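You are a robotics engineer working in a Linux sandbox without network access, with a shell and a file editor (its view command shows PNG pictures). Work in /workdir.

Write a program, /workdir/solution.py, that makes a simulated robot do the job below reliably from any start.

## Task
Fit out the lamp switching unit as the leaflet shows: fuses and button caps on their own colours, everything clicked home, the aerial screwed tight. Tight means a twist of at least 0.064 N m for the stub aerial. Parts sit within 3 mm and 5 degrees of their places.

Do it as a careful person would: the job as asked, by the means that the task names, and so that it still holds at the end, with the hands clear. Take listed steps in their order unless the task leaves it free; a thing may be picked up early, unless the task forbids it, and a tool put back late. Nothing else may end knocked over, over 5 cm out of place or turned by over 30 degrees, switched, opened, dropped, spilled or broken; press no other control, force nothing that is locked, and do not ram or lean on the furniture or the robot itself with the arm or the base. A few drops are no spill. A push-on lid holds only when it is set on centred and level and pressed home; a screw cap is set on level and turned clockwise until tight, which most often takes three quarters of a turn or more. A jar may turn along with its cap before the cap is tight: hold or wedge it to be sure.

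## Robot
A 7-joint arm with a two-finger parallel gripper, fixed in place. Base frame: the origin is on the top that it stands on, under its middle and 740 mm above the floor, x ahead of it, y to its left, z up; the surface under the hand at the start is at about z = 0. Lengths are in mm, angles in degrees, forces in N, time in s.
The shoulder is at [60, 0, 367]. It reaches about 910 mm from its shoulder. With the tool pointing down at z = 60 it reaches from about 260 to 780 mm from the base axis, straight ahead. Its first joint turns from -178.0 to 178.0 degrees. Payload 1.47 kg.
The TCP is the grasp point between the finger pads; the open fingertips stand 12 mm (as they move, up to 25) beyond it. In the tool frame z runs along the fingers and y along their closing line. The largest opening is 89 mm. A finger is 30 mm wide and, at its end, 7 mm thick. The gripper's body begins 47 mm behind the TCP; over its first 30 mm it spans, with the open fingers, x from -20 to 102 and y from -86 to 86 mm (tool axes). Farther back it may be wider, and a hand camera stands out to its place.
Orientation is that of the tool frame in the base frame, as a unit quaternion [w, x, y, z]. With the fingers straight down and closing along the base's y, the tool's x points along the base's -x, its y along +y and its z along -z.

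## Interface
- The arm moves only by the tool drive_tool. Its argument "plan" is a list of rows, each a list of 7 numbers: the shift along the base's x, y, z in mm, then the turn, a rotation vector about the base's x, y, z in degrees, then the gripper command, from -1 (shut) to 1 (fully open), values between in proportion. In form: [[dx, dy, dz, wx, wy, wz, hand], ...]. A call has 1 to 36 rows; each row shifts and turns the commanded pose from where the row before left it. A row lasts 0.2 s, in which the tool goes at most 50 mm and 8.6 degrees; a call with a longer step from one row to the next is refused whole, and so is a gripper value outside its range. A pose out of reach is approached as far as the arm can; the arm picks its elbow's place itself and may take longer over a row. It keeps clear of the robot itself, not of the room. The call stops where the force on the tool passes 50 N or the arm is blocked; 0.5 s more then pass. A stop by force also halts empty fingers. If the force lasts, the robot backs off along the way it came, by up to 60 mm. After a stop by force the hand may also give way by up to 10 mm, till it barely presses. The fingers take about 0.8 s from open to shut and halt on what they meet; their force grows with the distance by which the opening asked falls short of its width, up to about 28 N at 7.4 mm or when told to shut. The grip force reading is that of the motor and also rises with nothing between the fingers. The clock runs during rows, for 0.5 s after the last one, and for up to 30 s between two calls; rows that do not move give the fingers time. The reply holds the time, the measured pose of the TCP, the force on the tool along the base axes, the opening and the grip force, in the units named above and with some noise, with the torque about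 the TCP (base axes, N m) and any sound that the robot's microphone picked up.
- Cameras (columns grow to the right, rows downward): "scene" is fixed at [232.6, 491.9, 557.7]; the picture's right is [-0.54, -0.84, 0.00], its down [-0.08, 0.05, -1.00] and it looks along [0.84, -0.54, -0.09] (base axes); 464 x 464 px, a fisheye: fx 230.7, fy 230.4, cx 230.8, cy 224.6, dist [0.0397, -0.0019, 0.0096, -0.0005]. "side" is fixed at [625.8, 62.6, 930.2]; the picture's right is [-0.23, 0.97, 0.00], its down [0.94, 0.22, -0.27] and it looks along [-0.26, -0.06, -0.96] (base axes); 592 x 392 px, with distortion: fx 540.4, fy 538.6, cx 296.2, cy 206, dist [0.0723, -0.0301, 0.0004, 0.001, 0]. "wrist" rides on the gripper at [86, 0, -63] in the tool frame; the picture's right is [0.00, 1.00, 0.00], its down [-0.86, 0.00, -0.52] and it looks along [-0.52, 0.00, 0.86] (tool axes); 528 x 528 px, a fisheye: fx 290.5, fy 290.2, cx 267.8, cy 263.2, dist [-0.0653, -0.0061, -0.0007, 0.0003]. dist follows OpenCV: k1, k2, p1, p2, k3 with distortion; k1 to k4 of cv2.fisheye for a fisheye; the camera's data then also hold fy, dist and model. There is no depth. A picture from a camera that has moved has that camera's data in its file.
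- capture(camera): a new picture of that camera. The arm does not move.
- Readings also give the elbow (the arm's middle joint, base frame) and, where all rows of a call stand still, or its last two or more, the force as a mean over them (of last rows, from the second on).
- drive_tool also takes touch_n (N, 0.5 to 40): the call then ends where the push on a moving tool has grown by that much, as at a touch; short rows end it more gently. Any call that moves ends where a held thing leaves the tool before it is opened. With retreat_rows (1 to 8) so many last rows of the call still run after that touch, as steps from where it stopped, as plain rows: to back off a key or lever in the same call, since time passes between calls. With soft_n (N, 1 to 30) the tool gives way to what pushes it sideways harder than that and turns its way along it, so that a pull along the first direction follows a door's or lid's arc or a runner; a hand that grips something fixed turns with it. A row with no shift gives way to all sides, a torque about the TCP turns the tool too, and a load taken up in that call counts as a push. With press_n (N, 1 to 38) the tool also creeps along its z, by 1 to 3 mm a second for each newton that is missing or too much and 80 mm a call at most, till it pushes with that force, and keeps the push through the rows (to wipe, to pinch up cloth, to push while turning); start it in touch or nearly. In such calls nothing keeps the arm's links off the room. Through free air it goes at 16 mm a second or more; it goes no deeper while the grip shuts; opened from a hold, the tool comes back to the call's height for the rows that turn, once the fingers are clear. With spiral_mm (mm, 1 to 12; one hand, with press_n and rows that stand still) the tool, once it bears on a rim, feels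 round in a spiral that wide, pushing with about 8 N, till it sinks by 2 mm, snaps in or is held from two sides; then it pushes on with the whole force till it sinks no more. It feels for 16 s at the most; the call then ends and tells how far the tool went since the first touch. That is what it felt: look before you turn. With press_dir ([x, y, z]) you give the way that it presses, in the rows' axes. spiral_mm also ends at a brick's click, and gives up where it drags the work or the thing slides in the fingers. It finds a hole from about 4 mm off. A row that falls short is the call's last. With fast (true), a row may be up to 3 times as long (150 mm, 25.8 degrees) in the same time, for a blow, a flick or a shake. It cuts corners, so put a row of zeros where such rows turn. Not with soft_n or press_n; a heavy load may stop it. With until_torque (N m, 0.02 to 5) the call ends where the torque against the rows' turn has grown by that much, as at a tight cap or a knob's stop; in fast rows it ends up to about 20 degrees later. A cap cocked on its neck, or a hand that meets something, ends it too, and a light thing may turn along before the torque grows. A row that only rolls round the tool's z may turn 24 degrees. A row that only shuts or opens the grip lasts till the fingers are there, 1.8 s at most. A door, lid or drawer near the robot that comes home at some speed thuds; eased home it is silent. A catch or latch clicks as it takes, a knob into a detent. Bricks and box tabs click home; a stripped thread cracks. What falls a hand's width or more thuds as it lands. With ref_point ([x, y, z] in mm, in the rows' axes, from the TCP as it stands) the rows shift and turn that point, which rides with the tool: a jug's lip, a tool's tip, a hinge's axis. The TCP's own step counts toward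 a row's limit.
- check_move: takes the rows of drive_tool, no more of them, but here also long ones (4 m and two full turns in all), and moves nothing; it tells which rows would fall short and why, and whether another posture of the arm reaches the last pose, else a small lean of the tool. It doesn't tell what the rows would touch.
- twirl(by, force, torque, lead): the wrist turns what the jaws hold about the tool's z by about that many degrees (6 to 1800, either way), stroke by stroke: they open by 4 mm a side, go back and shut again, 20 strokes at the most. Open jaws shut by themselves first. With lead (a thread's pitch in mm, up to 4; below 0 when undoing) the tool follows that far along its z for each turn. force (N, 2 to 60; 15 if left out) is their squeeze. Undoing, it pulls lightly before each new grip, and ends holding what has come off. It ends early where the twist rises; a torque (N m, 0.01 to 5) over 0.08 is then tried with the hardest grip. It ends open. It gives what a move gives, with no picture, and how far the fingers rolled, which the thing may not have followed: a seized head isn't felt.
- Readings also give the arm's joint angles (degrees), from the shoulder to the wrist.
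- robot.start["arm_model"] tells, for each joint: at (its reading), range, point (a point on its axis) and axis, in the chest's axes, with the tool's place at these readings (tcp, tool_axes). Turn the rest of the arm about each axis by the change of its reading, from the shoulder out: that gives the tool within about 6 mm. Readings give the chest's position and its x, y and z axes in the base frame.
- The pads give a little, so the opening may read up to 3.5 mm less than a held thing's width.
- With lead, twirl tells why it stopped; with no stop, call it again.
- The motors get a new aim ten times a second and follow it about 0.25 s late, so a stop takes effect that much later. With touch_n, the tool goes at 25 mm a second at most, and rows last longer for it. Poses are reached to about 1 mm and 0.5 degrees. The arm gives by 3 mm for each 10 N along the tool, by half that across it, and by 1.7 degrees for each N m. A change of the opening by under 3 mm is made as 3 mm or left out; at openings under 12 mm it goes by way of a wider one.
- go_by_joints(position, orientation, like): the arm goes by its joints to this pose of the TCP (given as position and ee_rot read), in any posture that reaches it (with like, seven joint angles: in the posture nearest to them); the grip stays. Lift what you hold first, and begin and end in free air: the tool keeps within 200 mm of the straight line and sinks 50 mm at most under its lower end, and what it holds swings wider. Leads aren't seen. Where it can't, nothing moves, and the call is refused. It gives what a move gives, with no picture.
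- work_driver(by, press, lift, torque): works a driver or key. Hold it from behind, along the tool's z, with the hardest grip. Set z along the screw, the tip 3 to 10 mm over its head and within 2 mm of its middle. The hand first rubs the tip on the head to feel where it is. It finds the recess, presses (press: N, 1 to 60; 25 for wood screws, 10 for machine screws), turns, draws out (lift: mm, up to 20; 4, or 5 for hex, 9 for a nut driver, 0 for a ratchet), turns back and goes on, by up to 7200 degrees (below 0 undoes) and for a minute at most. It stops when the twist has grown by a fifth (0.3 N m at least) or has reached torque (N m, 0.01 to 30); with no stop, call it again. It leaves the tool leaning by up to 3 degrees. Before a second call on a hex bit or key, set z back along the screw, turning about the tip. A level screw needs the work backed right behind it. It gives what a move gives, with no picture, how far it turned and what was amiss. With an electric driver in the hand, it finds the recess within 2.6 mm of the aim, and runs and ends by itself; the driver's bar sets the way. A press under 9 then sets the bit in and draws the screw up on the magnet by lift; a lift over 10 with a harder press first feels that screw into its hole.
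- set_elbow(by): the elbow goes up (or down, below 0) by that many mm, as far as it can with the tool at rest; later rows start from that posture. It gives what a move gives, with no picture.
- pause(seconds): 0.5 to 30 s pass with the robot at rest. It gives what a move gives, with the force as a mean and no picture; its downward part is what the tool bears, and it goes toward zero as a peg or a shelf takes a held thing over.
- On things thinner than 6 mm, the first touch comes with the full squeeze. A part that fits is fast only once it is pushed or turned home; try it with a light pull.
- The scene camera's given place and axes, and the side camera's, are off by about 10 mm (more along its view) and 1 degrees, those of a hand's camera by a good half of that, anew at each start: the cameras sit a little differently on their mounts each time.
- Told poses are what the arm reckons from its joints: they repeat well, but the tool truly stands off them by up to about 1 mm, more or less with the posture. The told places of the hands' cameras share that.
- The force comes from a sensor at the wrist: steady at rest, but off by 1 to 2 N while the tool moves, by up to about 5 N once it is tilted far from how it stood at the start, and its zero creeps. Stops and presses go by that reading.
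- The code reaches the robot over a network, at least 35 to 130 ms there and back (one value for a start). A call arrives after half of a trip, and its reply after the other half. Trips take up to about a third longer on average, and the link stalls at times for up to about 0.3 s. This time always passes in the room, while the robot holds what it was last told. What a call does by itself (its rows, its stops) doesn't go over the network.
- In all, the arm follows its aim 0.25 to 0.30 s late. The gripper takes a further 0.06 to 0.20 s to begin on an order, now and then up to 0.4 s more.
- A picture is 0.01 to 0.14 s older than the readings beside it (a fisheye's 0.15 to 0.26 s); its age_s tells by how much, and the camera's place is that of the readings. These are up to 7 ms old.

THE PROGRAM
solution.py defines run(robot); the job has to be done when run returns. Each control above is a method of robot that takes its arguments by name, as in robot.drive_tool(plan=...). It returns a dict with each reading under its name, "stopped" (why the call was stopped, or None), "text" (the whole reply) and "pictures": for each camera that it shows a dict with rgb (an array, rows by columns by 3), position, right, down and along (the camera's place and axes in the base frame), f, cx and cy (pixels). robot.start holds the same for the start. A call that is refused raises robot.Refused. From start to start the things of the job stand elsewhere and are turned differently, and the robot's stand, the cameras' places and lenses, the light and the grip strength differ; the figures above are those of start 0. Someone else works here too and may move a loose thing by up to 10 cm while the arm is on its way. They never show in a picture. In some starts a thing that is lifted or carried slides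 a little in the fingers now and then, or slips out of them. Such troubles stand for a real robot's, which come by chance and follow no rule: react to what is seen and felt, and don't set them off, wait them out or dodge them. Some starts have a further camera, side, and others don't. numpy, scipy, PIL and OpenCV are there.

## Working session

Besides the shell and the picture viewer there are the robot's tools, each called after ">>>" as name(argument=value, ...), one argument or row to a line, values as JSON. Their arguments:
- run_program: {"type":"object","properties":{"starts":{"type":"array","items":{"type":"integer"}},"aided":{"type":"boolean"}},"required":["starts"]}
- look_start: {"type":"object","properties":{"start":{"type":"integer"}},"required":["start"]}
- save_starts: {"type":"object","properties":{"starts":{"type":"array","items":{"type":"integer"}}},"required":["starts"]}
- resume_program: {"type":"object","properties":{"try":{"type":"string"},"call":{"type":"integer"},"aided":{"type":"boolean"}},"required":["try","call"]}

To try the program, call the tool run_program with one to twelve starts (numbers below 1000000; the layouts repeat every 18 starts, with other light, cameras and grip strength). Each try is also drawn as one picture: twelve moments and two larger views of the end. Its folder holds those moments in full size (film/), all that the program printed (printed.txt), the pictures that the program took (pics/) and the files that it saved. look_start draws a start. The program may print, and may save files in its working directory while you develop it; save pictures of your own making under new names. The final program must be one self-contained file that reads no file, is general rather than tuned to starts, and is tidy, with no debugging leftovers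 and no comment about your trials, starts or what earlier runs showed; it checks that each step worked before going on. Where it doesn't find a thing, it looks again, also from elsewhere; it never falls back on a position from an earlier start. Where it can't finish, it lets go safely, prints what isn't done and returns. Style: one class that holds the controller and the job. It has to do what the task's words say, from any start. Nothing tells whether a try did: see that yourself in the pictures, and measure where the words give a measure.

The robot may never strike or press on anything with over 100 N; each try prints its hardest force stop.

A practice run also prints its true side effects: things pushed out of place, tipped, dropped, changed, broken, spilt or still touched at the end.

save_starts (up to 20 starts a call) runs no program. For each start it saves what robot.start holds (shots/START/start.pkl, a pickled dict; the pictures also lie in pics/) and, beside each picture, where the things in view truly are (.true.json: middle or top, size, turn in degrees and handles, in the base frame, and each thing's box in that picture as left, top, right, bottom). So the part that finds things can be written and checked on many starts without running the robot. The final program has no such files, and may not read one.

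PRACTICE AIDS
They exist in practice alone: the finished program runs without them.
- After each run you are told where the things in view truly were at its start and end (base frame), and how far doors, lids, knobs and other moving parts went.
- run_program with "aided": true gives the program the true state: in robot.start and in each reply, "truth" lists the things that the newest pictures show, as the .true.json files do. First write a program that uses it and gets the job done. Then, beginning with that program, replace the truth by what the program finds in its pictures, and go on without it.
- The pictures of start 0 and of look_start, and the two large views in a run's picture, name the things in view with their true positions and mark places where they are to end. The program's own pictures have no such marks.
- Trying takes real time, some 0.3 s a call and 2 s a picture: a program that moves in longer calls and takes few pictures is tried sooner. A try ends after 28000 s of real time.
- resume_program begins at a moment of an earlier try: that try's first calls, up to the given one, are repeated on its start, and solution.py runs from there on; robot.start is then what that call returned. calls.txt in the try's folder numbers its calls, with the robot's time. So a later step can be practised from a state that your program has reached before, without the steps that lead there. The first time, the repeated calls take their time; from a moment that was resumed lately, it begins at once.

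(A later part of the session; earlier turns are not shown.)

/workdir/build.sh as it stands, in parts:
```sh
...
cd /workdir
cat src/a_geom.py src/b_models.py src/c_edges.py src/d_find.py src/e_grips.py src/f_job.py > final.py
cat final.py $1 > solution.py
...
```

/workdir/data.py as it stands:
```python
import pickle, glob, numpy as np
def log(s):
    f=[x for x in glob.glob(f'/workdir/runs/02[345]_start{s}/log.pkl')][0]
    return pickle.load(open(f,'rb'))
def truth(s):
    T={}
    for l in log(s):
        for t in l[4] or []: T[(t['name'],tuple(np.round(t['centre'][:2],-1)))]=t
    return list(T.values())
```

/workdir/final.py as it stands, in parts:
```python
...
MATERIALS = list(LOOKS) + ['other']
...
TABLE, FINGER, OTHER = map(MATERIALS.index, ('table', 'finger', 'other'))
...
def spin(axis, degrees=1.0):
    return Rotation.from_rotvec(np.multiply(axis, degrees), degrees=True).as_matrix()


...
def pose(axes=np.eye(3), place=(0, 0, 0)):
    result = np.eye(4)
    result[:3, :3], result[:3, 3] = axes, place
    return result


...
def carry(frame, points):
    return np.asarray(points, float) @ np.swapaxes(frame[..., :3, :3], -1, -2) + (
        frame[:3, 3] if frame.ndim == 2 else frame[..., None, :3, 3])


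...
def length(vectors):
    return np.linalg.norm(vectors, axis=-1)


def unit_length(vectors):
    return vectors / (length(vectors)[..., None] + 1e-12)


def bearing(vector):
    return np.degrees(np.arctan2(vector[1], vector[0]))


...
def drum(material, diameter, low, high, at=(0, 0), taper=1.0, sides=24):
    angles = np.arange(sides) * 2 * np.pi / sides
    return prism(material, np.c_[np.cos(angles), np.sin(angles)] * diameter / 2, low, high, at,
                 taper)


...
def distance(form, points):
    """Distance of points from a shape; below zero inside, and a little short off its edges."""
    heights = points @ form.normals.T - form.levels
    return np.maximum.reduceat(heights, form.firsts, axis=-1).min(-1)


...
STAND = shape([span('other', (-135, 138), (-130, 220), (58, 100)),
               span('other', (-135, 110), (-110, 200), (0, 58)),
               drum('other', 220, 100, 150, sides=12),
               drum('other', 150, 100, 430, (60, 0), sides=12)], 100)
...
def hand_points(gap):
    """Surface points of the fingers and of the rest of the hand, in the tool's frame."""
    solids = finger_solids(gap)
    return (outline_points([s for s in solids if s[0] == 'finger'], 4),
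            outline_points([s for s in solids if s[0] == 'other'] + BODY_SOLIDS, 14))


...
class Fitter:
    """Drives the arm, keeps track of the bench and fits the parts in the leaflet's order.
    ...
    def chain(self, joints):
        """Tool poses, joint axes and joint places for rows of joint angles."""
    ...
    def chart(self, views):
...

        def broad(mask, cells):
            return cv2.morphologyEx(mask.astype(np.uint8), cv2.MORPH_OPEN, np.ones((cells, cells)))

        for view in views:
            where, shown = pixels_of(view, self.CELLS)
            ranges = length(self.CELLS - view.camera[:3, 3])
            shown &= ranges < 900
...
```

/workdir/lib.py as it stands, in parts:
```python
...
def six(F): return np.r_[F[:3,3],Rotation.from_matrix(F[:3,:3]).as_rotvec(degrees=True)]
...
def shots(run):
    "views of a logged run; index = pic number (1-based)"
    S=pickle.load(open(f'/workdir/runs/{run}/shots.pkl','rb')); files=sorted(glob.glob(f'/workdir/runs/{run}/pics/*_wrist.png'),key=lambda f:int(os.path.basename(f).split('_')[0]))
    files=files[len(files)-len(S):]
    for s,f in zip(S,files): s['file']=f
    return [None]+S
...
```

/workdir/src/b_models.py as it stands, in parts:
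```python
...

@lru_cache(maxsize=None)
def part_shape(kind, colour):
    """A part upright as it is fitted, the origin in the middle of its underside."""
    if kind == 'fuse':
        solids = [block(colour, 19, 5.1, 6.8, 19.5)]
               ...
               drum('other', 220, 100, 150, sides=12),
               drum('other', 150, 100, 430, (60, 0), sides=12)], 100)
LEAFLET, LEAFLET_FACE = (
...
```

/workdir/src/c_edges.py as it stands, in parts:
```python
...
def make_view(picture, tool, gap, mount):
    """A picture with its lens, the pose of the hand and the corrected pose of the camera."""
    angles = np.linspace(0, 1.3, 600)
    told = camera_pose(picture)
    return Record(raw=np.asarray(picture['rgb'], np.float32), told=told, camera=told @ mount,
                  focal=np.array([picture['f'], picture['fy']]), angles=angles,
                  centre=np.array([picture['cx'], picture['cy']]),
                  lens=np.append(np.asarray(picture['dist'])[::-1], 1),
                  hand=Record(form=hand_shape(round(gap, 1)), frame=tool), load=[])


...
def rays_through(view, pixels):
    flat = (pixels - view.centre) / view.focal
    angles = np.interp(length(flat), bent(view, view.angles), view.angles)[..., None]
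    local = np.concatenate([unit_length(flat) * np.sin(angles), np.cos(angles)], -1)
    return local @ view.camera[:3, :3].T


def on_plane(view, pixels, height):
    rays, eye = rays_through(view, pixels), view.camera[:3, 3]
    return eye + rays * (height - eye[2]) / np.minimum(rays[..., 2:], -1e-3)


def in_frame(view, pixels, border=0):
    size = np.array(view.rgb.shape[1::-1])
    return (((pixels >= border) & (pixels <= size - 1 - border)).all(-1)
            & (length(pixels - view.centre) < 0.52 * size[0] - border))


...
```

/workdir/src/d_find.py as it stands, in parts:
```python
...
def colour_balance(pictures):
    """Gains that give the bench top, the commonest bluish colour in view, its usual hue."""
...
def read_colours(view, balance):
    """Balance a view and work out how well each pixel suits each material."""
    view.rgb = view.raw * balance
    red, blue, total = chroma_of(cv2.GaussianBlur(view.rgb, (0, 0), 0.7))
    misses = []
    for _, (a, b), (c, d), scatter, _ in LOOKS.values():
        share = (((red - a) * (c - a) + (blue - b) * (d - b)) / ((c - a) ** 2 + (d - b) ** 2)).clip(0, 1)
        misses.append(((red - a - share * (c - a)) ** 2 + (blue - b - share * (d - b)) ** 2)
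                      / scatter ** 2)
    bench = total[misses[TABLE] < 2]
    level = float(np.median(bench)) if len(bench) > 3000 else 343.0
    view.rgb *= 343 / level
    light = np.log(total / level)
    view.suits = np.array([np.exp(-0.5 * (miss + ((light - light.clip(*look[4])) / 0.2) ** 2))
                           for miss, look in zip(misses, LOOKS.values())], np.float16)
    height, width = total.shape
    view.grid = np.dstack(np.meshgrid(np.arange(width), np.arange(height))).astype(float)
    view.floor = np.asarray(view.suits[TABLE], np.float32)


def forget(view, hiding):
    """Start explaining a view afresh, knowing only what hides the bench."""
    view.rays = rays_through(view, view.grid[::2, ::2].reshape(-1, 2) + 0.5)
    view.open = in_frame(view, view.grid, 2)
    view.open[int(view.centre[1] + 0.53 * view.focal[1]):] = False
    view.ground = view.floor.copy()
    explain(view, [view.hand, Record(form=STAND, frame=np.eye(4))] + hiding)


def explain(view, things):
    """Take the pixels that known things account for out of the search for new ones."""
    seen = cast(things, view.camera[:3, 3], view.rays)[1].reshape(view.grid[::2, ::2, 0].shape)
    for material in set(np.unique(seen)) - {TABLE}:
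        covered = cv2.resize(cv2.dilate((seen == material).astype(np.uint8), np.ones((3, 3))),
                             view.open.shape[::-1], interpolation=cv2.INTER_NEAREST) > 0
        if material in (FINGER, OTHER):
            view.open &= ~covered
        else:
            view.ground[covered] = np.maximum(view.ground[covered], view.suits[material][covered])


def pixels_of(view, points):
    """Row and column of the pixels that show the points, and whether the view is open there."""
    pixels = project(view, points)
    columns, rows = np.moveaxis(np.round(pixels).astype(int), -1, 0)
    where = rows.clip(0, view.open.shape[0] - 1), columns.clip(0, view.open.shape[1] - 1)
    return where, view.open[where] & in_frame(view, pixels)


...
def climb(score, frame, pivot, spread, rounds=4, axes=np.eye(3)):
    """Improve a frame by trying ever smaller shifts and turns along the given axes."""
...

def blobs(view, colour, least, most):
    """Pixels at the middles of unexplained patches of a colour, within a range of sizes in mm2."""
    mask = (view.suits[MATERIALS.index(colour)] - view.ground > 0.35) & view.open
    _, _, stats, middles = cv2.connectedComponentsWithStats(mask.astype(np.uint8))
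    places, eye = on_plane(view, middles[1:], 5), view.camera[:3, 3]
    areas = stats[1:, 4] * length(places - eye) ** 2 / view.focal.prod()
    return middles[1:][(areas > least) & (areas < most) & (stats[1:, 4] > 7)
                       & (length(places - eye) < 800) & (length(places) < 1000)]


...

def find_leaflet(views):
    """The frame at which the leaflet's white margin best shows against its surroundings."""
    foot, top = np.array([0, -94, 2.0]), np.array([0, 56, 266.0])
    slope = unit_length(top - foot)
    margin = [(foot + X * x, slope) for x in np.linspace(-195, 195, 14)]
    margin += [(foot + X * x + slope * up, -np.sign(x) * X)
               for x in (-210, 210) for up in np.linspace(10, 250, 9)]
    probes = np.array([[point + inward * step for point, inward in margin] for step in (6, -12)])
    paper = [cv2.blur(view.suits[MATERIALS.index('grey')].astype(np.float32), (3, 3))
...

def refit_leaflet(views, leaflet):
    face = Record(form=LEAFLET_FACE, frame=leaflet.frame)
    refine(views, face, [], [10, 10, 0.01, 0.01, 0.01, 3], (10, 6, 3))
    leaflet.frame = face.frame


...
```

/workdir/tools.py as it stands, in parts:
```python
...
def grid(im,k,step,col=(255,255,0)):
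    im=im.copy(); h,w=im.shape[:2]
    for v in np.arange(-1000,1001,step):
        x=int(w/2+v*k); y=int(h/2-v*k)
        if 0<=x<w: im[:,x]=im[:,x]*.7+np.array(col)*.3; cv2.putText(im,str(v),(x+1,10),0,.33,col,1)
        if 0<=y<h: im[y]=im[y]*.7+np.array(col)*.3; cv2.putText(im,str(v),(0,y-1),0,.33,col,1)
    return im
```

```bash
cd /workdir; cat > t27.py <<'E'
from lib import *
f=Fitter.__new__(Fitter); f.__dict__.update(pickle.load(open(sorted(glob.glob('runs/032_start1/state_*.pkl'))[0],'rb')))
rows=pickle.load(open('tmp/hoprows.pkl','rb'))
np.set_printoptions(precision=0,linewidth=220,suppress=True)
rows=[r for r in rows if r[2]!='P']
Q=np.array([r[4] for r in rows]); ok=np.array([r[2]=='ok' for r in rows])
tools,axes,places=f.chain(Q)
elbow,wrist,flange=places[:,3],places[:,4],places[:,6]; shoulder,head=places[:,1],flange-97*axes[:,6]
upper=[shoulder+s*(places[:,2]-shoulder) for s in (.3,.65,1)]
fore=[wrist-b*axes[:,4] for b in (300,220,140,70)]
balls=np.stack(upper+[elbow]+fore+[wrist,head,(head+flange)/2,flange],1); radii=np.array([60,60,60,70,55,50,50,60,72,52,48,46])
hand=carry(tools,hand_points(40)[1][::5])
best=[]
for x in range(-160,21,20):
  for y in range(100,241,20):
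    for top in (500,600,700,900):
      d=np.minimum((np.hypot(length(balls[...,:2]-(x,y)),(balls[...,2]-top).clip(0))-radii).min(1),length(hand[...,:2]-(x,y)).min(1))
      th=np.percentile(d[ok],0.2); best.append(((d[~ok]<th).mean(),x,y,top,th))
best.sort(reverse=True); print(np.array(best[:8])*[100,1,1,1,1])
_,x,y,top,th=best[0]
d=np.minimum((np.hypot(length(balls[...,:2]-(x,y)),(balls[...,2]-top).clip(0))-radii).min(1),length(hand[...,:2]-(x,y)).min(1))
own=np.min([length(hand-b[:,None]).min(1)-r for b,r in [(b,65) for b in upper]+[(b,50) for b in fore[:3]]],0)
st=distance(STAND,hand).min(1)
from collections import Counter
left=[i for i in range(len(rows)) if not ok[i] and d[i]>th and min(rows[i][3][1],Q[i,1])>-42]
print(len(left)); 
for i in left[::max(1,len(left)//25)]: print(rows[i][0],rows[i][3],Q[i],rows[i][6],round(d[i]),round(own[i]),round(st[i]))
for lo in range(-80,-19,10):
    m=(Q[:,1]>=lo)&(Q[:,1]<lo+10)&(d>th+10); print(lo,m.sum(),ok[m].mean())
for lo in range(130,181,5):
    m=(Q[:,3]>=lo)&(Q[:,3]<lo+5)&(d>th+10)&(Q[:,1]>-42); print(lo,m.sum(),ok[m].mean())
E
python t27.py | cut -c1-220 | head -70
```

```text
[[  32. -100.  160.  500.    8.]
 [  30. -120.  180.  700.  -11.]
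 [  29. -120.  160.  600.    6.]
 [  29. -120.  180.  900.  -12.]
 [  28. -120.  180.  600.   -9.]
 [  27.  -80.  180.  500.   -9.]
 [  26.  -80.  160.  500.   -7.]
 [  26. -100.  180.  700.  -13.]]
178
4 [ 95. -38.   8. 137.  50.  73.   6.] [104. -34.   9. 139.  42.  67.   9.] [-199.  280.  426.] 61 177 203
4 [-25. -30.  42. 154.  23.  68. 150.] [-24. -41.  46. 156.  25.  72. 151.] [275.  89. 241.] 58 142 72
4 [-24. -34.  42. 154.  23.  69. 151.] [-24. -35.  42. 153.  23.  70. 150.] [297.  91. 249.] 72 155 92
4 [ -58.  -39.   -8.  148.  -10.   60. -125.] [ -65.  -38.   -9.  149.  -11.   59. -124.] [ 135. -319.  347.] 63 175 168
4 [ -58.  -39.   -8.  148.  -10.   60. -125.] [ -62.  -41.  -11.  149.  -12.   61. -125.] [ 132. -317.  364.] 53 173 160
4 [ -23.  -34.    1.   71.   21.   76. -100.] [ -24.  -38.    1.   63.   20.   87. -100.] [265.   7. 955.] 67 141 474
6 [  17.  -33.   18.   92. -152.  -92.    3.] [  17.  -37.   18.   89. -154.  -86.    3.] [129. 242. 658.] 120 56 218
6 [  14.  -35.   18.   86. -155.  -90.    2.] [  12.  -37.   18.   80. -159.  -89.    3.] [147. 214. 694.] 129 49 244
6 [  14.  -35.   18.   86. -155.  -90.    2.] [  16.  -40.   18.   83. -151.  -89.    2.] [ 91. 237. 693.] 87 49 242
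6 [-99. -41. -12. 120. 148. -35. -17.] [-95. -41. -11. 122. 148. -29. -16.] [-150. -341.  609.] 115 170 176
14 [ 86. -21.  26. 143.   3.  49.  -4.] [115. -28.  26. 141.   4.  51.   9.] [-241.  257.  355.] 27 188 226
14 [ 86. -23.  26. 142.   3.  50.  -4.] [ 86. -26.  26. 141.   3.  52.  -4.] [-79. 368. 343.] 36 193 230
14 [ 86. -23.  26. 142.   3.  50.  -4.] [ 91. -23.  24. 142.  -6.  46.   3.] [-85. 383. 335.] 26 193 230
14 [ 86. -23.  26. 142.   3.  50.  -4.] [ 94. -19.  26. 138.   1.  52.  -2.] [-132.  351.  311.] 28 192 214
14 [ 93. -21.  28. 138.   2.  53.  -2.] [ 93. -35.  28. 132.   2.  62.  -2.] [-136.  339.  442.] 79 184 217
14 [ 93. -21.  28. 138.   2.  53.  -2.] [118.  -5.  26. 137.  -1.  54.   2.] [-247.  232.  238.] 23 190 143
14 [ 93. -21.  28. 138.   2.  53.  -2.] [105. -20.  27. 134.   0.  58.  -0.] [-201.  306.  341.] 37 188 234
14 [ 93. -21.  28. 138.   2.  53.  -2.] [124. -21.  14. 133.   5.  62.   5.] [-236.  261.  362.] 51 183 227
14 [ 93. -21.  28. 138.   2.  53.  -2.] [ 99. -20.  21. 143.   2.  49.   1.] [-122.  340.  293.] 12 192 196
14 [ 93. -21.  28. 138.   2.  53.  -2.] [ 97. -22.  24. 140.   2.  52.  -4.] [-132.  345.  323.] 21 193 221
14 [ 93. -21.  28. 138.   2.  53.  -2.] [104. -10.  14. 132.   3.  58.   1.] [-135.  358.  300.] 57 187 208
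14 [ 99. -22.  18. 128.   5.  65.  -1.] [102. -24.  16. 127.   3.  66.   1.] [-136.  352.  424.] 99 179 238
14 [100. -22.  16. 136.   4.  58.   7.] [106. -21.   9. 145.   2.  51.  17.] [-96. 335. 293.] 25 186 200
14 [100. -22.  16. 136.   4.  58.   7.] [100. -28.  16. 133.   4.  62.   7.] [-117.  347.  403.] 74 182 222
17 [-26. -14.  18. 141.   7.  66. 155.] [-26. -38.  25. 169.   9.  65. 155.] [224. -29. 196.] 64 126 22
17 [-26. -36.  24. 163.   8.  67. 154.] [-26. -39.  24. 161.   8.  69. 154.] [268. -28. 243.] 60 133 54
-80 162 0.35185185185185186
-70 228 0.35964912280701755
-60 245 0.3142857142857143
-50 242 0.4256198347107438
-40 230 0.6652173913043479
-30 264 0.8068181818181818
-20 370 0.9378378378378378
130 314 0.9140127388535032
135 378 0.8835978835978836
140 429 0.9487179487179487
145 281 0.9679715302491103
150 167 0.9221556886227545
155 177 0.9943502824858758
160 136 0.9264705882352942
165 51 0.9411764705882353
170 8 1.0
175 0 nan
180 0 nan/workdir/t27.py:31: RuntimeWarning: Mean of empty slice.
  m=(Q[:,3]>=lo)&(Q[:,3]<lo+5)&(d>th+10)&(Q[:,1]>-42); print(lo,m.sum(),ok[m].mean())
numpy/_core/_methods.py:144: RuntimeWarning: invalid value encountered in scalar divide
  ret = ret.dtype.type(ret / rcount)
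```

```bash
cd /workdir; for s in 1 13 16 6 4 14; do echo == $s; grep -v REFUSED runs/032_start$s/printed.txt | awk '/insert red radio/{p=1} p&&/push|insert|in:|inhand|radio:|gauge/{print} /brass aerial|braaer/{p=0}' | cut -c1-230 | head -24; done; grep -v REFUSED runs/032_start6/printed.txt | grep -n 'rad' | cut -c1-220 | head -30
```

```text
== 1
#820 t1324/2373 insert red radio [638.  41.  43.] h-0 t0 lean [ 0. -0.] short 0 q [  5.  45.  -1. 100.   1.  34.   4.]
      push 2.4:0.2 3.4:0.3 4.2:0.3 4.6:3.9 4.6:5.0 4.6:6.9 4.6:8.0 4.6:9.2 side [0.2 0.4] F [-2.7 -0.1]
      push 1.1:-0.2 3.3:0.1 4.0:0.7 4.0:4.3 4.0:5.7 4.0:7.7 4.0:9.6 side [ 0.4 -0.2] F [-4.4 -1.1]
      push 1.2:-0.1 2.7:0.0 2.5:3.8 2.5:3.7 2.5:6.7 2.5:8.8 2.5:10.8 side [0.4 0.1] F [-3.9 -0.7]
      push 1.4:0.0 2.6:0.0 4.2:1.4 4.1:2.4 4.2:4.3 4.5:6.6 4.5:8.6 4.5:10.7 side [0.5 0.6] F [-3.   1.4]
      push 1.4:0.4 2.4:0.3 3.4:3.0 3.4:4.9 3.5:7.1 3.5:8.3 3.6:9.4 side [ 0.1 -0.3] F [-2.2 -1. ]
      push 1.2:0.2 3.4:0.1 3.4:2.5 3.4:4.2 3.4:6.3 3.5:8.2 3.5:10.3 side [0.5 0.1] F [-3.6 -1. ]
      push 1.2:0.1 2.5:0.0 2.6:3.3 2.6:5.6 2.6:6.9 2.6:9.0 2.6:11.0 side [ 1.4 -0.2] F [-4.2 -0.4]
red radio: it does not go into its socket
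red radio: it slipped out of the fingers
#1147 t1870/3005 insert red radio [637.  41.  41.] h-0 t0 lean [0. 0.] short 0 q [  4.  46.  -0. 101.   0.  33.   4.]
      push 0.9:-0.2 3.1:-0.5 4.1:-0.4 4.7:0.6 4.7:3.4 4.7:5.5 4.8:6.5 4.8:8.5 4.8:10.4 side [0.9 0.2] F [-3.6 -0.4]
      push 0.0:2.1 0.0:3.8 0.0:5.3 0.0:7.2 0.0:8.6 0.0:10.5 side [0.5 0. ] F [-3.8 -0.3]
red radio: the hand was held up on its way
      inhand sup0.66 shift [ 0.9 -0.3] True mid [637.6  41.5  27.4] moved [ 0.3 -0.   0. ] [('radio board', [636.0, 41.0, 25.0], 0.0, 0)]
#1193 t1936/3107 insert red radio [638.  41.  41.] h-0 t0 lean [0. 0.] short 0 q [  4.  45.   0. 101.   0.  34.   4.]
      push 0.8:-0.1 1.3:1.2 3.8:-0.8 4.8:-0.3 4.9:2.1 4.9:4.3 5.0:5.1 5.0:7.0 5.0:8.9 5.1:11.0 5.1:13.0 5.1:15.1 5.2:16.3 5.2:17.4 6.1:17.8 side [0.9 0.4] F [-4.6 -0. ]
      in: tool-mouth [ 1.1 -0.  -3.4] unit z -0.2 fast True
#1223 t1978/3163 gauge pic125 red radio rise 0.3 fast True ['0.86*0.79', '0.88*0.79', '0.88*0.79', '0.87*0.78'] [('radio board', [638.0, 41.0, 14.0], 0.0, 0)]
== 13
#612 t1022/2077 insert red radio [ 332. -324.   41.] h-108 t-0 lean [0. 0.] short 0 q [-47.  27.  -2. 137.   3.  16.  56.]
      push 1.0:0.1 2.0:-0.1 3.4:0.1 4.5:2.4 4.5:2.8 6.5:0.2 8.1:2.1 8.1:3.1 8.1:5.4 8.2:7.1 8.2:9.4 8.3:12.1 8.3:14.9 8.4:17.2 9.2:17.1 side [-0.4 -0.8] F [3.3 3.3]
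      in: tool-mouth [-0.3 -0.8 -6.4] unit z -0.2 fast True
#642 t1063/2140 gauge pic71 red radio rise 0.2 fast True ['0.86*0.78', '0.87*0.78', '0.87*0.78', '0.87*0.78'] [('radio board', [332.0, -324.0, 14.0], 72.0, 0)]
== 16
#868 t1483/2548 insert red radio [ 541. -344.   44.] h-45 t30 lean [ 0.5 -0. ] short 0 q [-32.  46.   8. 114.  54. -17. -40.]
      push 2.3:0.3 3.1:0.0 3.8:1.1 4.1:4.3 4.1:6.4 4.1:8.4 4.1:8.4 4.1:9.0 4.1:10.9 side [ 0.2 -0.1] F [-3.5 -0.4]
      push 1.4:-0.3 2.4:0.0 3.4:1.7 3.5:4.6 3.5:4.3 3.5:6.2 3.5:8.3 3.5:10.0 side [ 0.6 -0.6] F [-3.7 -1.1]
      push 1.2:0.2 2.1:0.3 3.3:3.0 3.4:4.5 3.4:6.6 3.4:8.4 3.4:10.2 side [-0.7 -0.4] F [-4.6 -0.5]
      push 0.9:0.2 2.2:0.0 2.3:3.9 2.2:6.4 2.2:7.5 2.3:8.2 2.3:10.3 side [0.7 0. ] F [-3.1  0.5]
      push 1.3:-0.1 3.5:-0.1 3.9:1.6 4.0:2.9 4.3:4.2 4.4:6.8 4.4:8.6 4.4:10.3 side [ 0.5 -0.6] F [-4.7 -1.2]
      push 1.1:0.1 2.5:-0.4 2.7:2.2 2.7:4.5 2.7:6.3 2.7:8.5 2.7:10.0 side [ 0.8 -0.1] F [-3.7 -0.7]
      push 2.3:0.2 3.2:0.8 3.2:3.0 3.3:5.0 3.4:6.6 3.4:8.5 3.6:9.5 side [ 0.4 -0.1] F [-2.7 -1.1]
red radio: it does not go into its socket
      inhand sup0.65 shift [ 0.5 -0.3] True mid [ 549.3 -352.3   29.2] moved [ 0.2 -0.2  0. ] [('radio board', [550.0, -353.0, 30.0], -45.0, 2)]
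#1000 t1668/2818 insert red radio [ 541. -344.   44.] h-45 t30 lean [ 0.5 -0. ] short 0 q [-31.  46.   6. 115.  53. -17. -39.]
      push 1.1:-0.1 3.2:0.0 4.0:-0.3 5.0:0.9 5.3:3.8 8.5:1.3 8.4:1.3 8.6:3.9 8.9:5.6 8.9:6.1 9.0:7.8 9.1:9.4 9.2:9.9 9.2:11.9 9.4:13.7 9.7:13.9 9.7:14.3 10.2:16.0 side [-1.1  0.3] F [-5.4 -0.2]
      in: tool-mouth [-0.8  0.4 -7.1] unit z 0.5 fast True
#1033 t1714/2892 gauge pic109 red radio rise 0.2 fast True ['0.94*0.74', '0.94*0.74', '0.94*0.74', '0.94*0.74'] [('radio board', [550.0, -352.0, 14.0], -45.0, 0)]
== 6
== 4
#1293 t2443/3548 insert red radio [ 194. -358.   41.] h-136 t-0 lean [-0. -0.] short 0 q [-67.  23.  -2. 145.   4.  12.  63.]
      push 0.9:-0.1 2.6:-0.2 3.4:0.6 5.6:0.0 6.7:0.0 6.8:2.5 6.9:5.4 6.8:7.6 6.9:10.0 6.9:13.1 7.0:15.3 7.0:17.9 8.2:17.9 side [0.4 0.6] F [-2.1 -3.9]
      in: tool-mouth [ 0.   0.4 -5.7] unit z -0.5 fast True
#1321 t2483/3616 gauge pic184 red radio rise -0.1 fast True ['0.92*0.79', '0.92*0.79', '0.91*0.79', '0.92*0.79'] [('radio board', [194.0, -359.0, 14.0], -136.0, 0)]
== 14
23:      pic15 stock: redrad[ 649.1 -333.3    6. ] up[-0.  0.  1.] m0.46 s0.91 | blurel[ 542.5 -307.2   10.5] up[ 0.  1. -0.] m0.55 s0.58 | braaer[ 615.5 -442.1    6. ] up[-0.   1.  -0.1] m0.55 s0.75
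24:      pic16 stock: blurel[ 547.8 -305.3   10.5] up[ 0.  1. -0.] m0.53 s0.83 | redrad[ 649.7 -332.1    6. ] up[-0.  0.  1.] m0.29 s1.00 | oracap[ 501.5 -215.5    6.5] up[-0. -0.  1.] m0.59 s0.82 | yelfus[ 526.9 -176.3 
104:      pic50 stock: redrad[ 648.6 -332.9    6. ] up[-0.  0.  1.] m0.44 s0.99 | blurel[ 547.  -306.2   10.5] up[ 0.  1. -0.] m0.49 s0.89
154:      pic71 stock: redrad[ 649. -333.    6.] up[0. 0. 1.] m0.47 s0.91 | braaer[ 615.4 -441.8    6. ] up[-0.   1.  -0.1] m0.55 s0.69
155:#682 t1177/2267 FOUND redrad[ 649. -333.    6.] up[0. 0. 1.] m0.47 s0.91  [('radio board', [649.0, -333.0, 6.0], -109.0, 0)]
156:#686 t1184/2276 pick pic72 redrad[ 650.3 -332.8    6. ] up[-0.  0.  1.] m0.47 s0.82 direct tot2.5 [ 650. -333.   27.] h70 t0 gap52 q [ -29.   59.    0.   67.   -0.   54. -100.]
160:red radio: it slipped out of the fingers
164:      pic75 stock: redrad[ 339.7 -338.7   22. ] up[-0.  0.  1.] m0.33 s0.56
166:      pic76 stock: redrad[ 339.9 -338.7   22. ] up[-0.  0.  1.] m0.36 s0.43
167:#712 t1227/2318 FOUND redrad[ 339.4 -336.9   18.9] up[-0.1  0.3  1. ] m0.36 s0.67 propped [('radio board', [338.0, -337.0, 18.0], 134.0, 16)]
168:#715 t1232/2324 pick pic78 redrad[ 339.4 -337.2   18.8] up[-0.   0.3  1. ] m0.36 s0.72 CARRY tot1.9 [ 336. -341.   36.] h44 t11 gap36 q [ -56.   22.    1.  132.   24.   30. -120.]
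170:red radio: the arm has no clear way to it
173:red radio: the arm has no clear way to it
176:red radio: the arm has no clear way to it
179:red radio: the arm has no clear way to it
182:red radio: the arm has no clear way to it
185:red radio: the arm has no clear way to it
188:red radio: the arm has no clear way to it
191:red radio: the arm has no clear way to it
194:red radio: the arm has no clear way to it
197:red radio: the arm has no clear way to it
200:red radio: the arm has no clear way to it
203:red radio: the arm has no clear way to it
206:red radio: the arm has no clear way to it
209:red radio: the arm has no clear way to it
212:red radio: the arm has no clear way to it
215:red radio: the arm has no clear way to it
218:red radio: the arm has no clear way to it
221:red radio: the arm has no clear way to it
224:red radio: the arm has no clear way to it
```

```bash
cd /workdir; cp -r src src_v1; python - <<'E'
import re
def sub(path, old, new):
    s=open(path).read(); assert s.count(old)==1,(path,old[:60],s.count(old)); open(path,'w').write(s.replace(old,new))
sub('src/c_edges.py',"raw=np.asarray(picture['rgb'], np.float32)","raw=np.asarray(picture['rgb'], np.uint8)")
sub('src/b_models.py',"""               drum('other', 150, 100, 430, (60, 0), sides=12)], 100)""","""               drum('other', 150, 100, 430, (60, 0), sides=12),
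               drum('other', 120, 100, 900, (-100, 160), sides=8)], 100)""")
sub('src/d_find.py',"""    height, width = total.shape
    view.grid = np.dstack(np.meshgrid(np.arange(width), np.arange(height))).astype(float)
    view.floor = np.asarray(view.suits[TABLE], np.float32)
""","""    view.floor = view.suits[TABLE]
""")
sub('src/d_find.py',"""    view.rays = rays_through(view, view.grid[::2, ::2].reshape(-1, 2) + 0.5)
    view.open = in_frame(view, view.grid, 2)
""","""    grid = np.dstack(np.indices(view.floor.shape)[::-1])
    view.rays = rays_through(view, grid[::2, ::2].reshape(-1, 2) + 0.5).astype(np.float32)
    view.open = in_frame(view, grid, 2)
""")
sub('src/d_find.py',"view.grid[::2, ::2, 0].shape","view.open[::2, ::2].shape")
s=open('src/d_find.py').read()
a=s.index('def find_leaflet'); b=s.index('def refit_leaflet')
s=s[:a]+'''def on_leaflet(places):
    """Points of the leaflet's face, from how far across it and up from its foot they lie."""
    return LEAFLET_FOOT + np.array(list(places), float) @ [X, LEAFLET_SLOPE]


def in_front(view, frames):
    """Whether the camera is on the printed side of the leaflet at each frame."""
    sights = view.camera[:3, 3] - carry(frames, LEAFLET_FOOT[None])[:, 0]
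    return (sights * (frames[:, :3, :3] @ np.cross(X, LEAFLET_SLOPE))).sum(1) > 20


def find_leaflet(views, wanted=lambda frame: True):
    """The frame at which the leaflet's white margin and green drawings show best, and how well."""
    margin = [(x, 0) for x in np.linspace(-195, 195, 14)]
    margin += [(x, up) for x in (-210, 210) for up in np.linspace(10, 250, 9)]
    sides = np.repeat(np.eye(3), [14, 9, 9], 0)
    probes = [on_leaflet(margin + step * sides @ [(0, 1), (1, 0), (-1, 0)]) for step in (6, -12)]
    probes.append(on_leaflet((x + aside, up) for x, up in DRAWINGS for aside in (-20, 0, 20)))
    tints = [[cv2.blur(view.suits[MATERIALS.index(material)].astype(np.float32), (size, size))
              for material, size in (('grey', 3), ('green', 7))] for view in views]

    def score(frames):
        edges = ink = 0
        for view, (white, green) in zip(views, tints):
            (inner, shown), (outer, also), (drawn, too) = (
                pixels_of(view, carry(frames, points)) for points in probes)
            votes = white[inner] * (0.3 + view.floor[outer]) - 2 * view.floor[inner] - 0.3
            edges = edges + (votes * shown * also) @ sides * in_front(view, frames)[:, None]
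            ink = ink + ((green[drawn].clip(0, 0.4) - 0.1) * too).sum(1) * in_front(view, frames)
        return np.minimum(edges.sum(1) + 2 * edges.min(1) + 5 * ink, 15 * ink)

    frames = []
    for view in views:
        bench = broad(view.floor > 0.3, 5)
        for contour in cv2.findContours(bench, cv2.RETR_LIST, cv2.CHAIN_APPROX_NONE)[0]:
            if len(contour) > 150:
                rim = on_plane(view, contour[::5, 0].astype(float), 0)
                for place, run in zip(rim, np.roll(rim, 4, 0) - np.roll(rim, -4, 0)):
                    frames += [pose(spin(Z, bearing(side * run)), place) @ pose(place=-LEAFLET_FOOT)
                               for side in (-1, 1) if 200 < length(place) < 1100]
    frames = np.array(list(filter(wanted, frames)))
    if not len(frames):
        return 0.0, None
    return max((climb(score, first, LEAFLET_FOOT, [12, 12, 0, 0, 0, 3], 5)
                for first in frames[np.argsort(-score(frames))[:8]]), key=lambda entry: entry[0])


def leaflet_misfit(view, frame):
    """How many points show bench where the leaflet should be, or paper just off its foot."""
    face = on_leaflet(itertools.product(range(-190, 191, 20), (22, 45, 70)))
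    before = [(x, -ahead, 0) for x in range(-190, 191, 20) for ahead in (115, 135)]
    beside = on_leaflet(itertools.product((-270, -250, -230, 230, 250, 270), (10, 20, 30)))
    misfit = 0
    for points, material in ((face, 'table'), (before, 'white'), (beside, 'white')):
        points = carry(frame, points)
        where, shown = pixels_of(view, points)
        shown &= length(points - view.camera[:3, 3]) < 550
        misfit += (shown & (view.suits[MATERIALS.index(material)][where] > 0.5)).sum()
    return misfit * in_front(view, frame[None])[0]


'''+s[b:]
s=s.replace('''def blobs(view''','''def broad(mask, cells):
    """The parts of a mask that are at least so many cells wide."""
    return cv2.morphologyEx(mask.astype(np.uint8), cv2.MORPH_OPEN, np.ones((cells, cells)))


def blobs(view''')
open('src/d_find.py','w').write(s)
sub('src/b_models.py',"""

@lru_cache(maxsize=None)
def hand_points""","""LEAFLET_FOOT, LEAFLET_SLOPE = np.array([0, -94, 2.0]), unit_length(np.array([0, 150, 264.0]))
DRAWINGS = ((-153, 192), (-51, 192), (51, 192), (153, 192), (-160, 62), (-65, 35), (52, 70),
            (153, 65))


@lru_cache(maxsize=None)
def hand_points""")
E
cat > t28.py <<'E'
from lib import *
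import time
def truel(S):
    for s in S[1:]:
        for t in s['truth']:
            if t['name']=='leaflet': return t
def rawview(s):
    pic=json.load(open(s['file'][:-3]+'json')); pic['rgb']=np.array(Image.open(s['file']).convert('RGB')); return make_view(pic,s['tool'],s['gap'],np.eye(4))
def test(tag,V,t):
    bal=colour_balance([v.raw for v in V])
    for v in V: read_colours(v,bal); forget(v,[])
    t0=time.time(); sc,F=find_leaflet(V); print(tag,len(V),round(sc),(six(F)[[0,1,5]]-[*t['centre'][:2],t['yaw']]).round(0),f'{time.time()-t0:.1f}s',flush=True)
for run in '032_start1 032_start4 032_start5 032_start6 032_start9 032_start13 032_start14 032_start16 032_start17 028_start0 028_start2'.split():
    S=shots(run); test(run,[rawview(s) for s in S[1:] if s['unit'] is None],truel(S))
for s in range(18):
    L=log(s); t=[t for t in truth(s) if t['name']=='leaflet'][0]
    if s==0: print([l[0] for l in L])
    test(s,[make_view(l[1],l[3],l[2],np.eye(4)) for l in L[:6]],t)
E
python t28.py
```

```text
032_start1 5 92 [-3.  1.  0.] 0.4s
032_start4 5 132 [-3.  2. -0.] 0.4s
032_start5 5 87 [ 2.  3. -1.] 0.4s
032_start6 5 97 [-6. -9. -1.] 0.4s
032_start9 5 89 [-7. -9. -1.] 0.4s
032_start13 5 168 [-3.  4. -0.] 0.4s
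032_start14 5 138 [-5.  1.  0.] 0.4s
032_start16 5 92 [-3. -1. -0.] 0.4s
032_start17 5 50 [ 2. -4. -0.] 0.4s
028_start0 5 140 [-0. -0.  0.] 0.4s
028_start2 5 136 [-1.  0. -1.] 0.4s
['start', 'outer', 'outer', 'outer', 'outer', 'outer', 'inner', 'inner', 'inner', 'unit', 'unit', 'unit', 'unit', 'red fuse', 'stub aerial', 'white button cap']
0 6 221 [-1. -0.  0.] 0.5s
1 6 153 [-1. -4.  0.] 0.5s
2 6 194 [-3.  2.  0.] 0.5s
3 6 12 [ 22. -10. 180.] 0.6s
4 6 145 [-3. -1. -0.] 0.6s
5 6 132 [-1. -2. -0.] 0.6s
6 6 113 [10.  2. -1.] 0.5s
7 6 147 [-0. -4.  0.] 0.6s
8 6 167 [-1. -4. -0.] 0.6s
9 6 86 [ 4. -1. -0.] 0.5s
10 6 179 [1. 1. 0.] 0.6s
11 6 193 [-1.  2.  0.] 0.6s
12 6 146 [-0. -2. -1.] 0.6s
13 6 180 [-0.  1.  1.] 0.6s
14 6 210 [ 4. -2. -1.] 0.6s
15 6 212 [-2.  0.  0.] 0.6s
16 6 115 [-2.  3.  1.] 0.6s
17 6 67 [ 5. 14. -0.] 0.6s
```

```bash
cd /workdir; cat > t29.py <<'E'
from lib import *
L=log(3); print([t for t in truth(3) if t['name']=='leaflet'][0], [t for t in truth(8) if t['name']=='leaflet'][0])
ims=[l[1]['rgb'] for l in L[:6]]
Image.fromarray(np.vstack([np.hstack(ims[:3]),np.hstack(ims[3:])])).save('tmp/v.png')
E
python t29.py
```

```text
{'name': 'leaflet', 'centre': [653.0, -112.0, 133.0], 'size': [420.0, 193.0, 265.0], 'yaw': -43.0, 'tilt': 0, 'foot_top_z': [0.0, 265.0]} {'name': 'leaflet', 'centre': [643.0, -126.0, 133.0], 'size': [420.0, 193.0, 265.0], 'yaw': -48.0, 'tilt': 0, 'foot_top_z': [0.0, 265.0]}
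```

View /workdir/tmp/v.png

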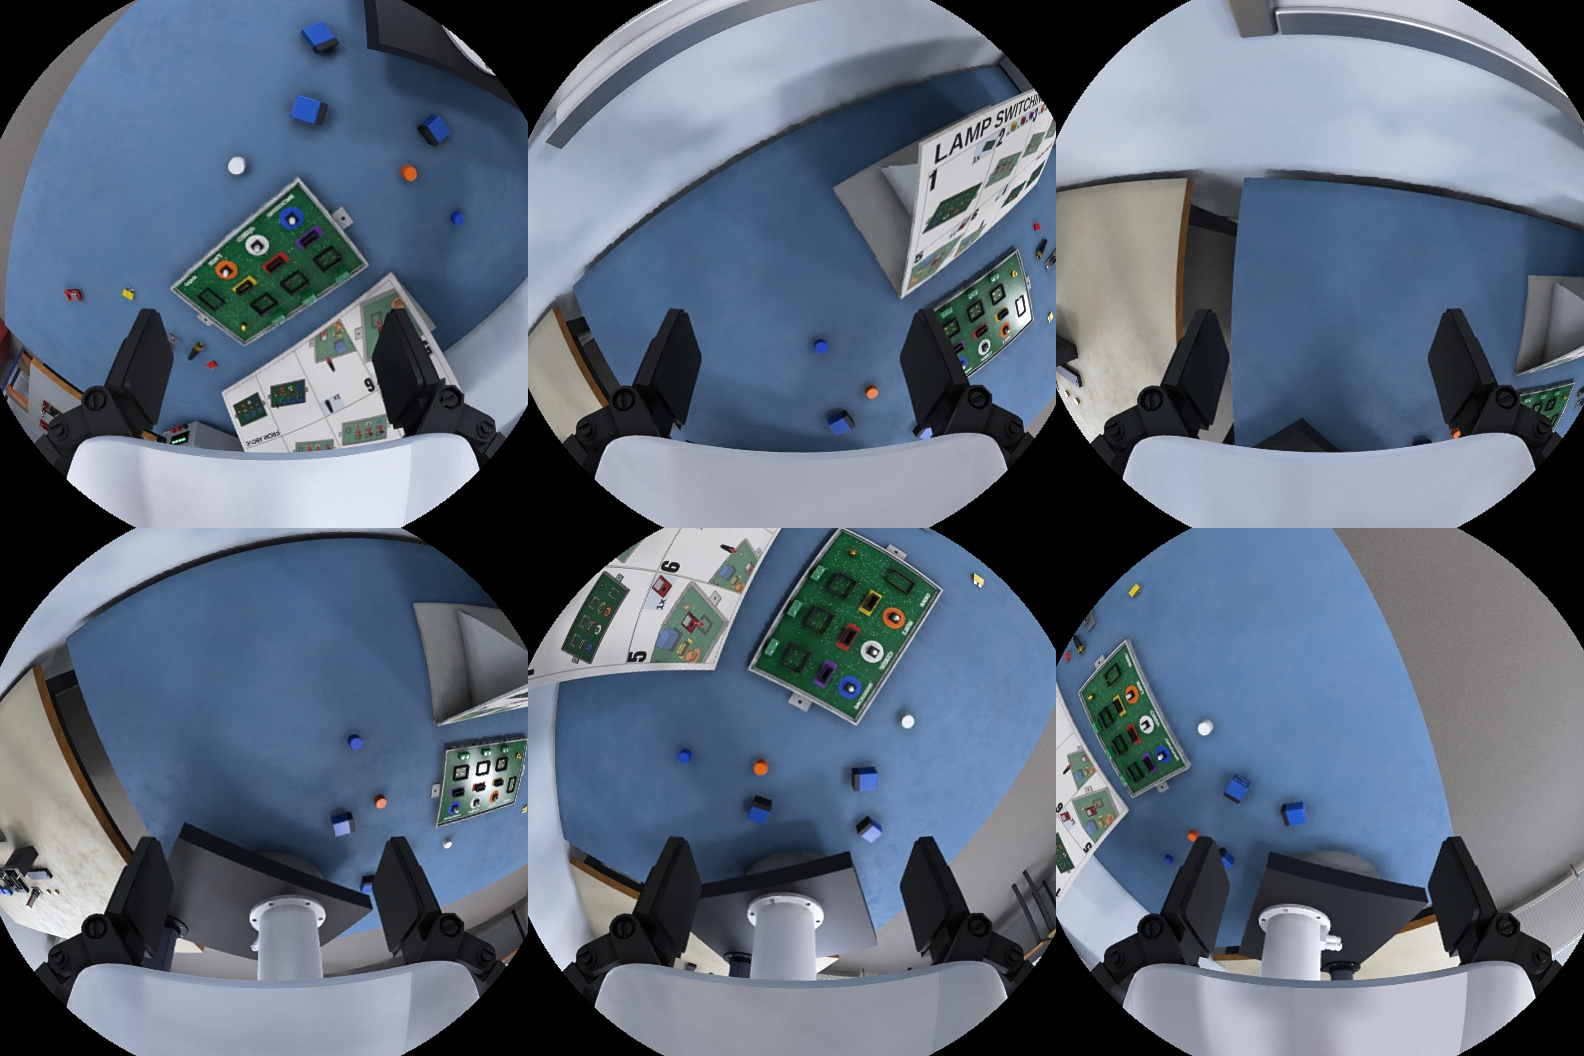

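```bash
cd /workdir; cat > t29.py <<'E'
from lib import *
import inspect
src=open('src/d_find.py').read(); a=src.index('def find_leaflet'); b=src.index('def leaflet_misfit')
exec(src[a:b].replace("return np.minimum(","(len(frames)==1 and print(edges,ink)); return np.minimum(").replace("    frames = []\n","    score(TRUE[None])\n    frames = []\n").replace("    return max((climb","    d=length((frames-TRUE)[:,:3,3])+100*length((frames-TRUE)[:,:3,0]); sc=score(frames); k=np.argsort(d)[:4]; print(len(frames),d[k],sc[k],np.sort(-sc)[:8])\n    return max((climb"))
for s in (3,17,9,0):
    L=log(s); t=[t for t in truth(s) if t['name']=='leaflet'][0]; TRUE=pose(spin(Z,t['yaw']),t['centre'][:2]+[0])
    V=[make_view(l[1],l[3],l[2],np.eye(4)) for l in L[:6]]; bal=colour_balance([v.raw for v in V])
    for v in V: read_colours(v,bal); forget(v,[])
    print(s,bal,find_leaflet(V)[0])
    if s==3:
        g=MATERIALS.index
        Image.fromarray(np.vstack([np.hstack([v.rgb.clip(0,255).astype(np.uint8) for v in (V[0],V[1],V[4])]),np.hstack([(255*np.dstack([v.suits[g('grey')],v.suits[g('green')],v.floor])).astype(np.uint8) for v in (V[0],V[1],V[4])])])).save('tmp/v.png')
E
python t29.py
```

```text
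[[ 5.67 11.18  0.74]] [8.05]
4246 [ 7.17  9.78 10.11 12.44] [ -50.32  -52.71 -129.51  -45.33] [-0.8  -0.45 -0.   -0.   -0.   -0.   -0.   -0.  ]
3 [1.01 1.   0.99] 12.006165504455566
[[-60.2    1.76  -1.27]] [8.52]
4030 [ 4.6  13.35 14.71 15.78] [-123.2  -115.74   51.83   46.43] [-51.83 -49.21 -46.43 -45.68 -33.59 -28.55 -17.65  -8.8 ]
17 [1.03 0.99 0.98] 66.82346695661545
[[20.23 10.78  3.42]] [8.82]
3850 [ 3.73  6.76  9.49 10.07] [  75.55 -104.2    -1.43   66.14] [-75.55 -66.14 -60.3  -54.45 -25.3  -11.48 -10.71 -10.7 ]
9 [1.   1.   1.01] 85.65241178870201
[[46.42 13.62 17.87]] [20.97]
4080 [ 6.38  9.23  9.33 10.06] [194.49 106.95 180.99 144.66] [-194.49 -180.99 -144.66 -138.89 -106.95  -50.41  -31.23  -30.85]
0 [1. 1. 1.] 221.08677960932255
```

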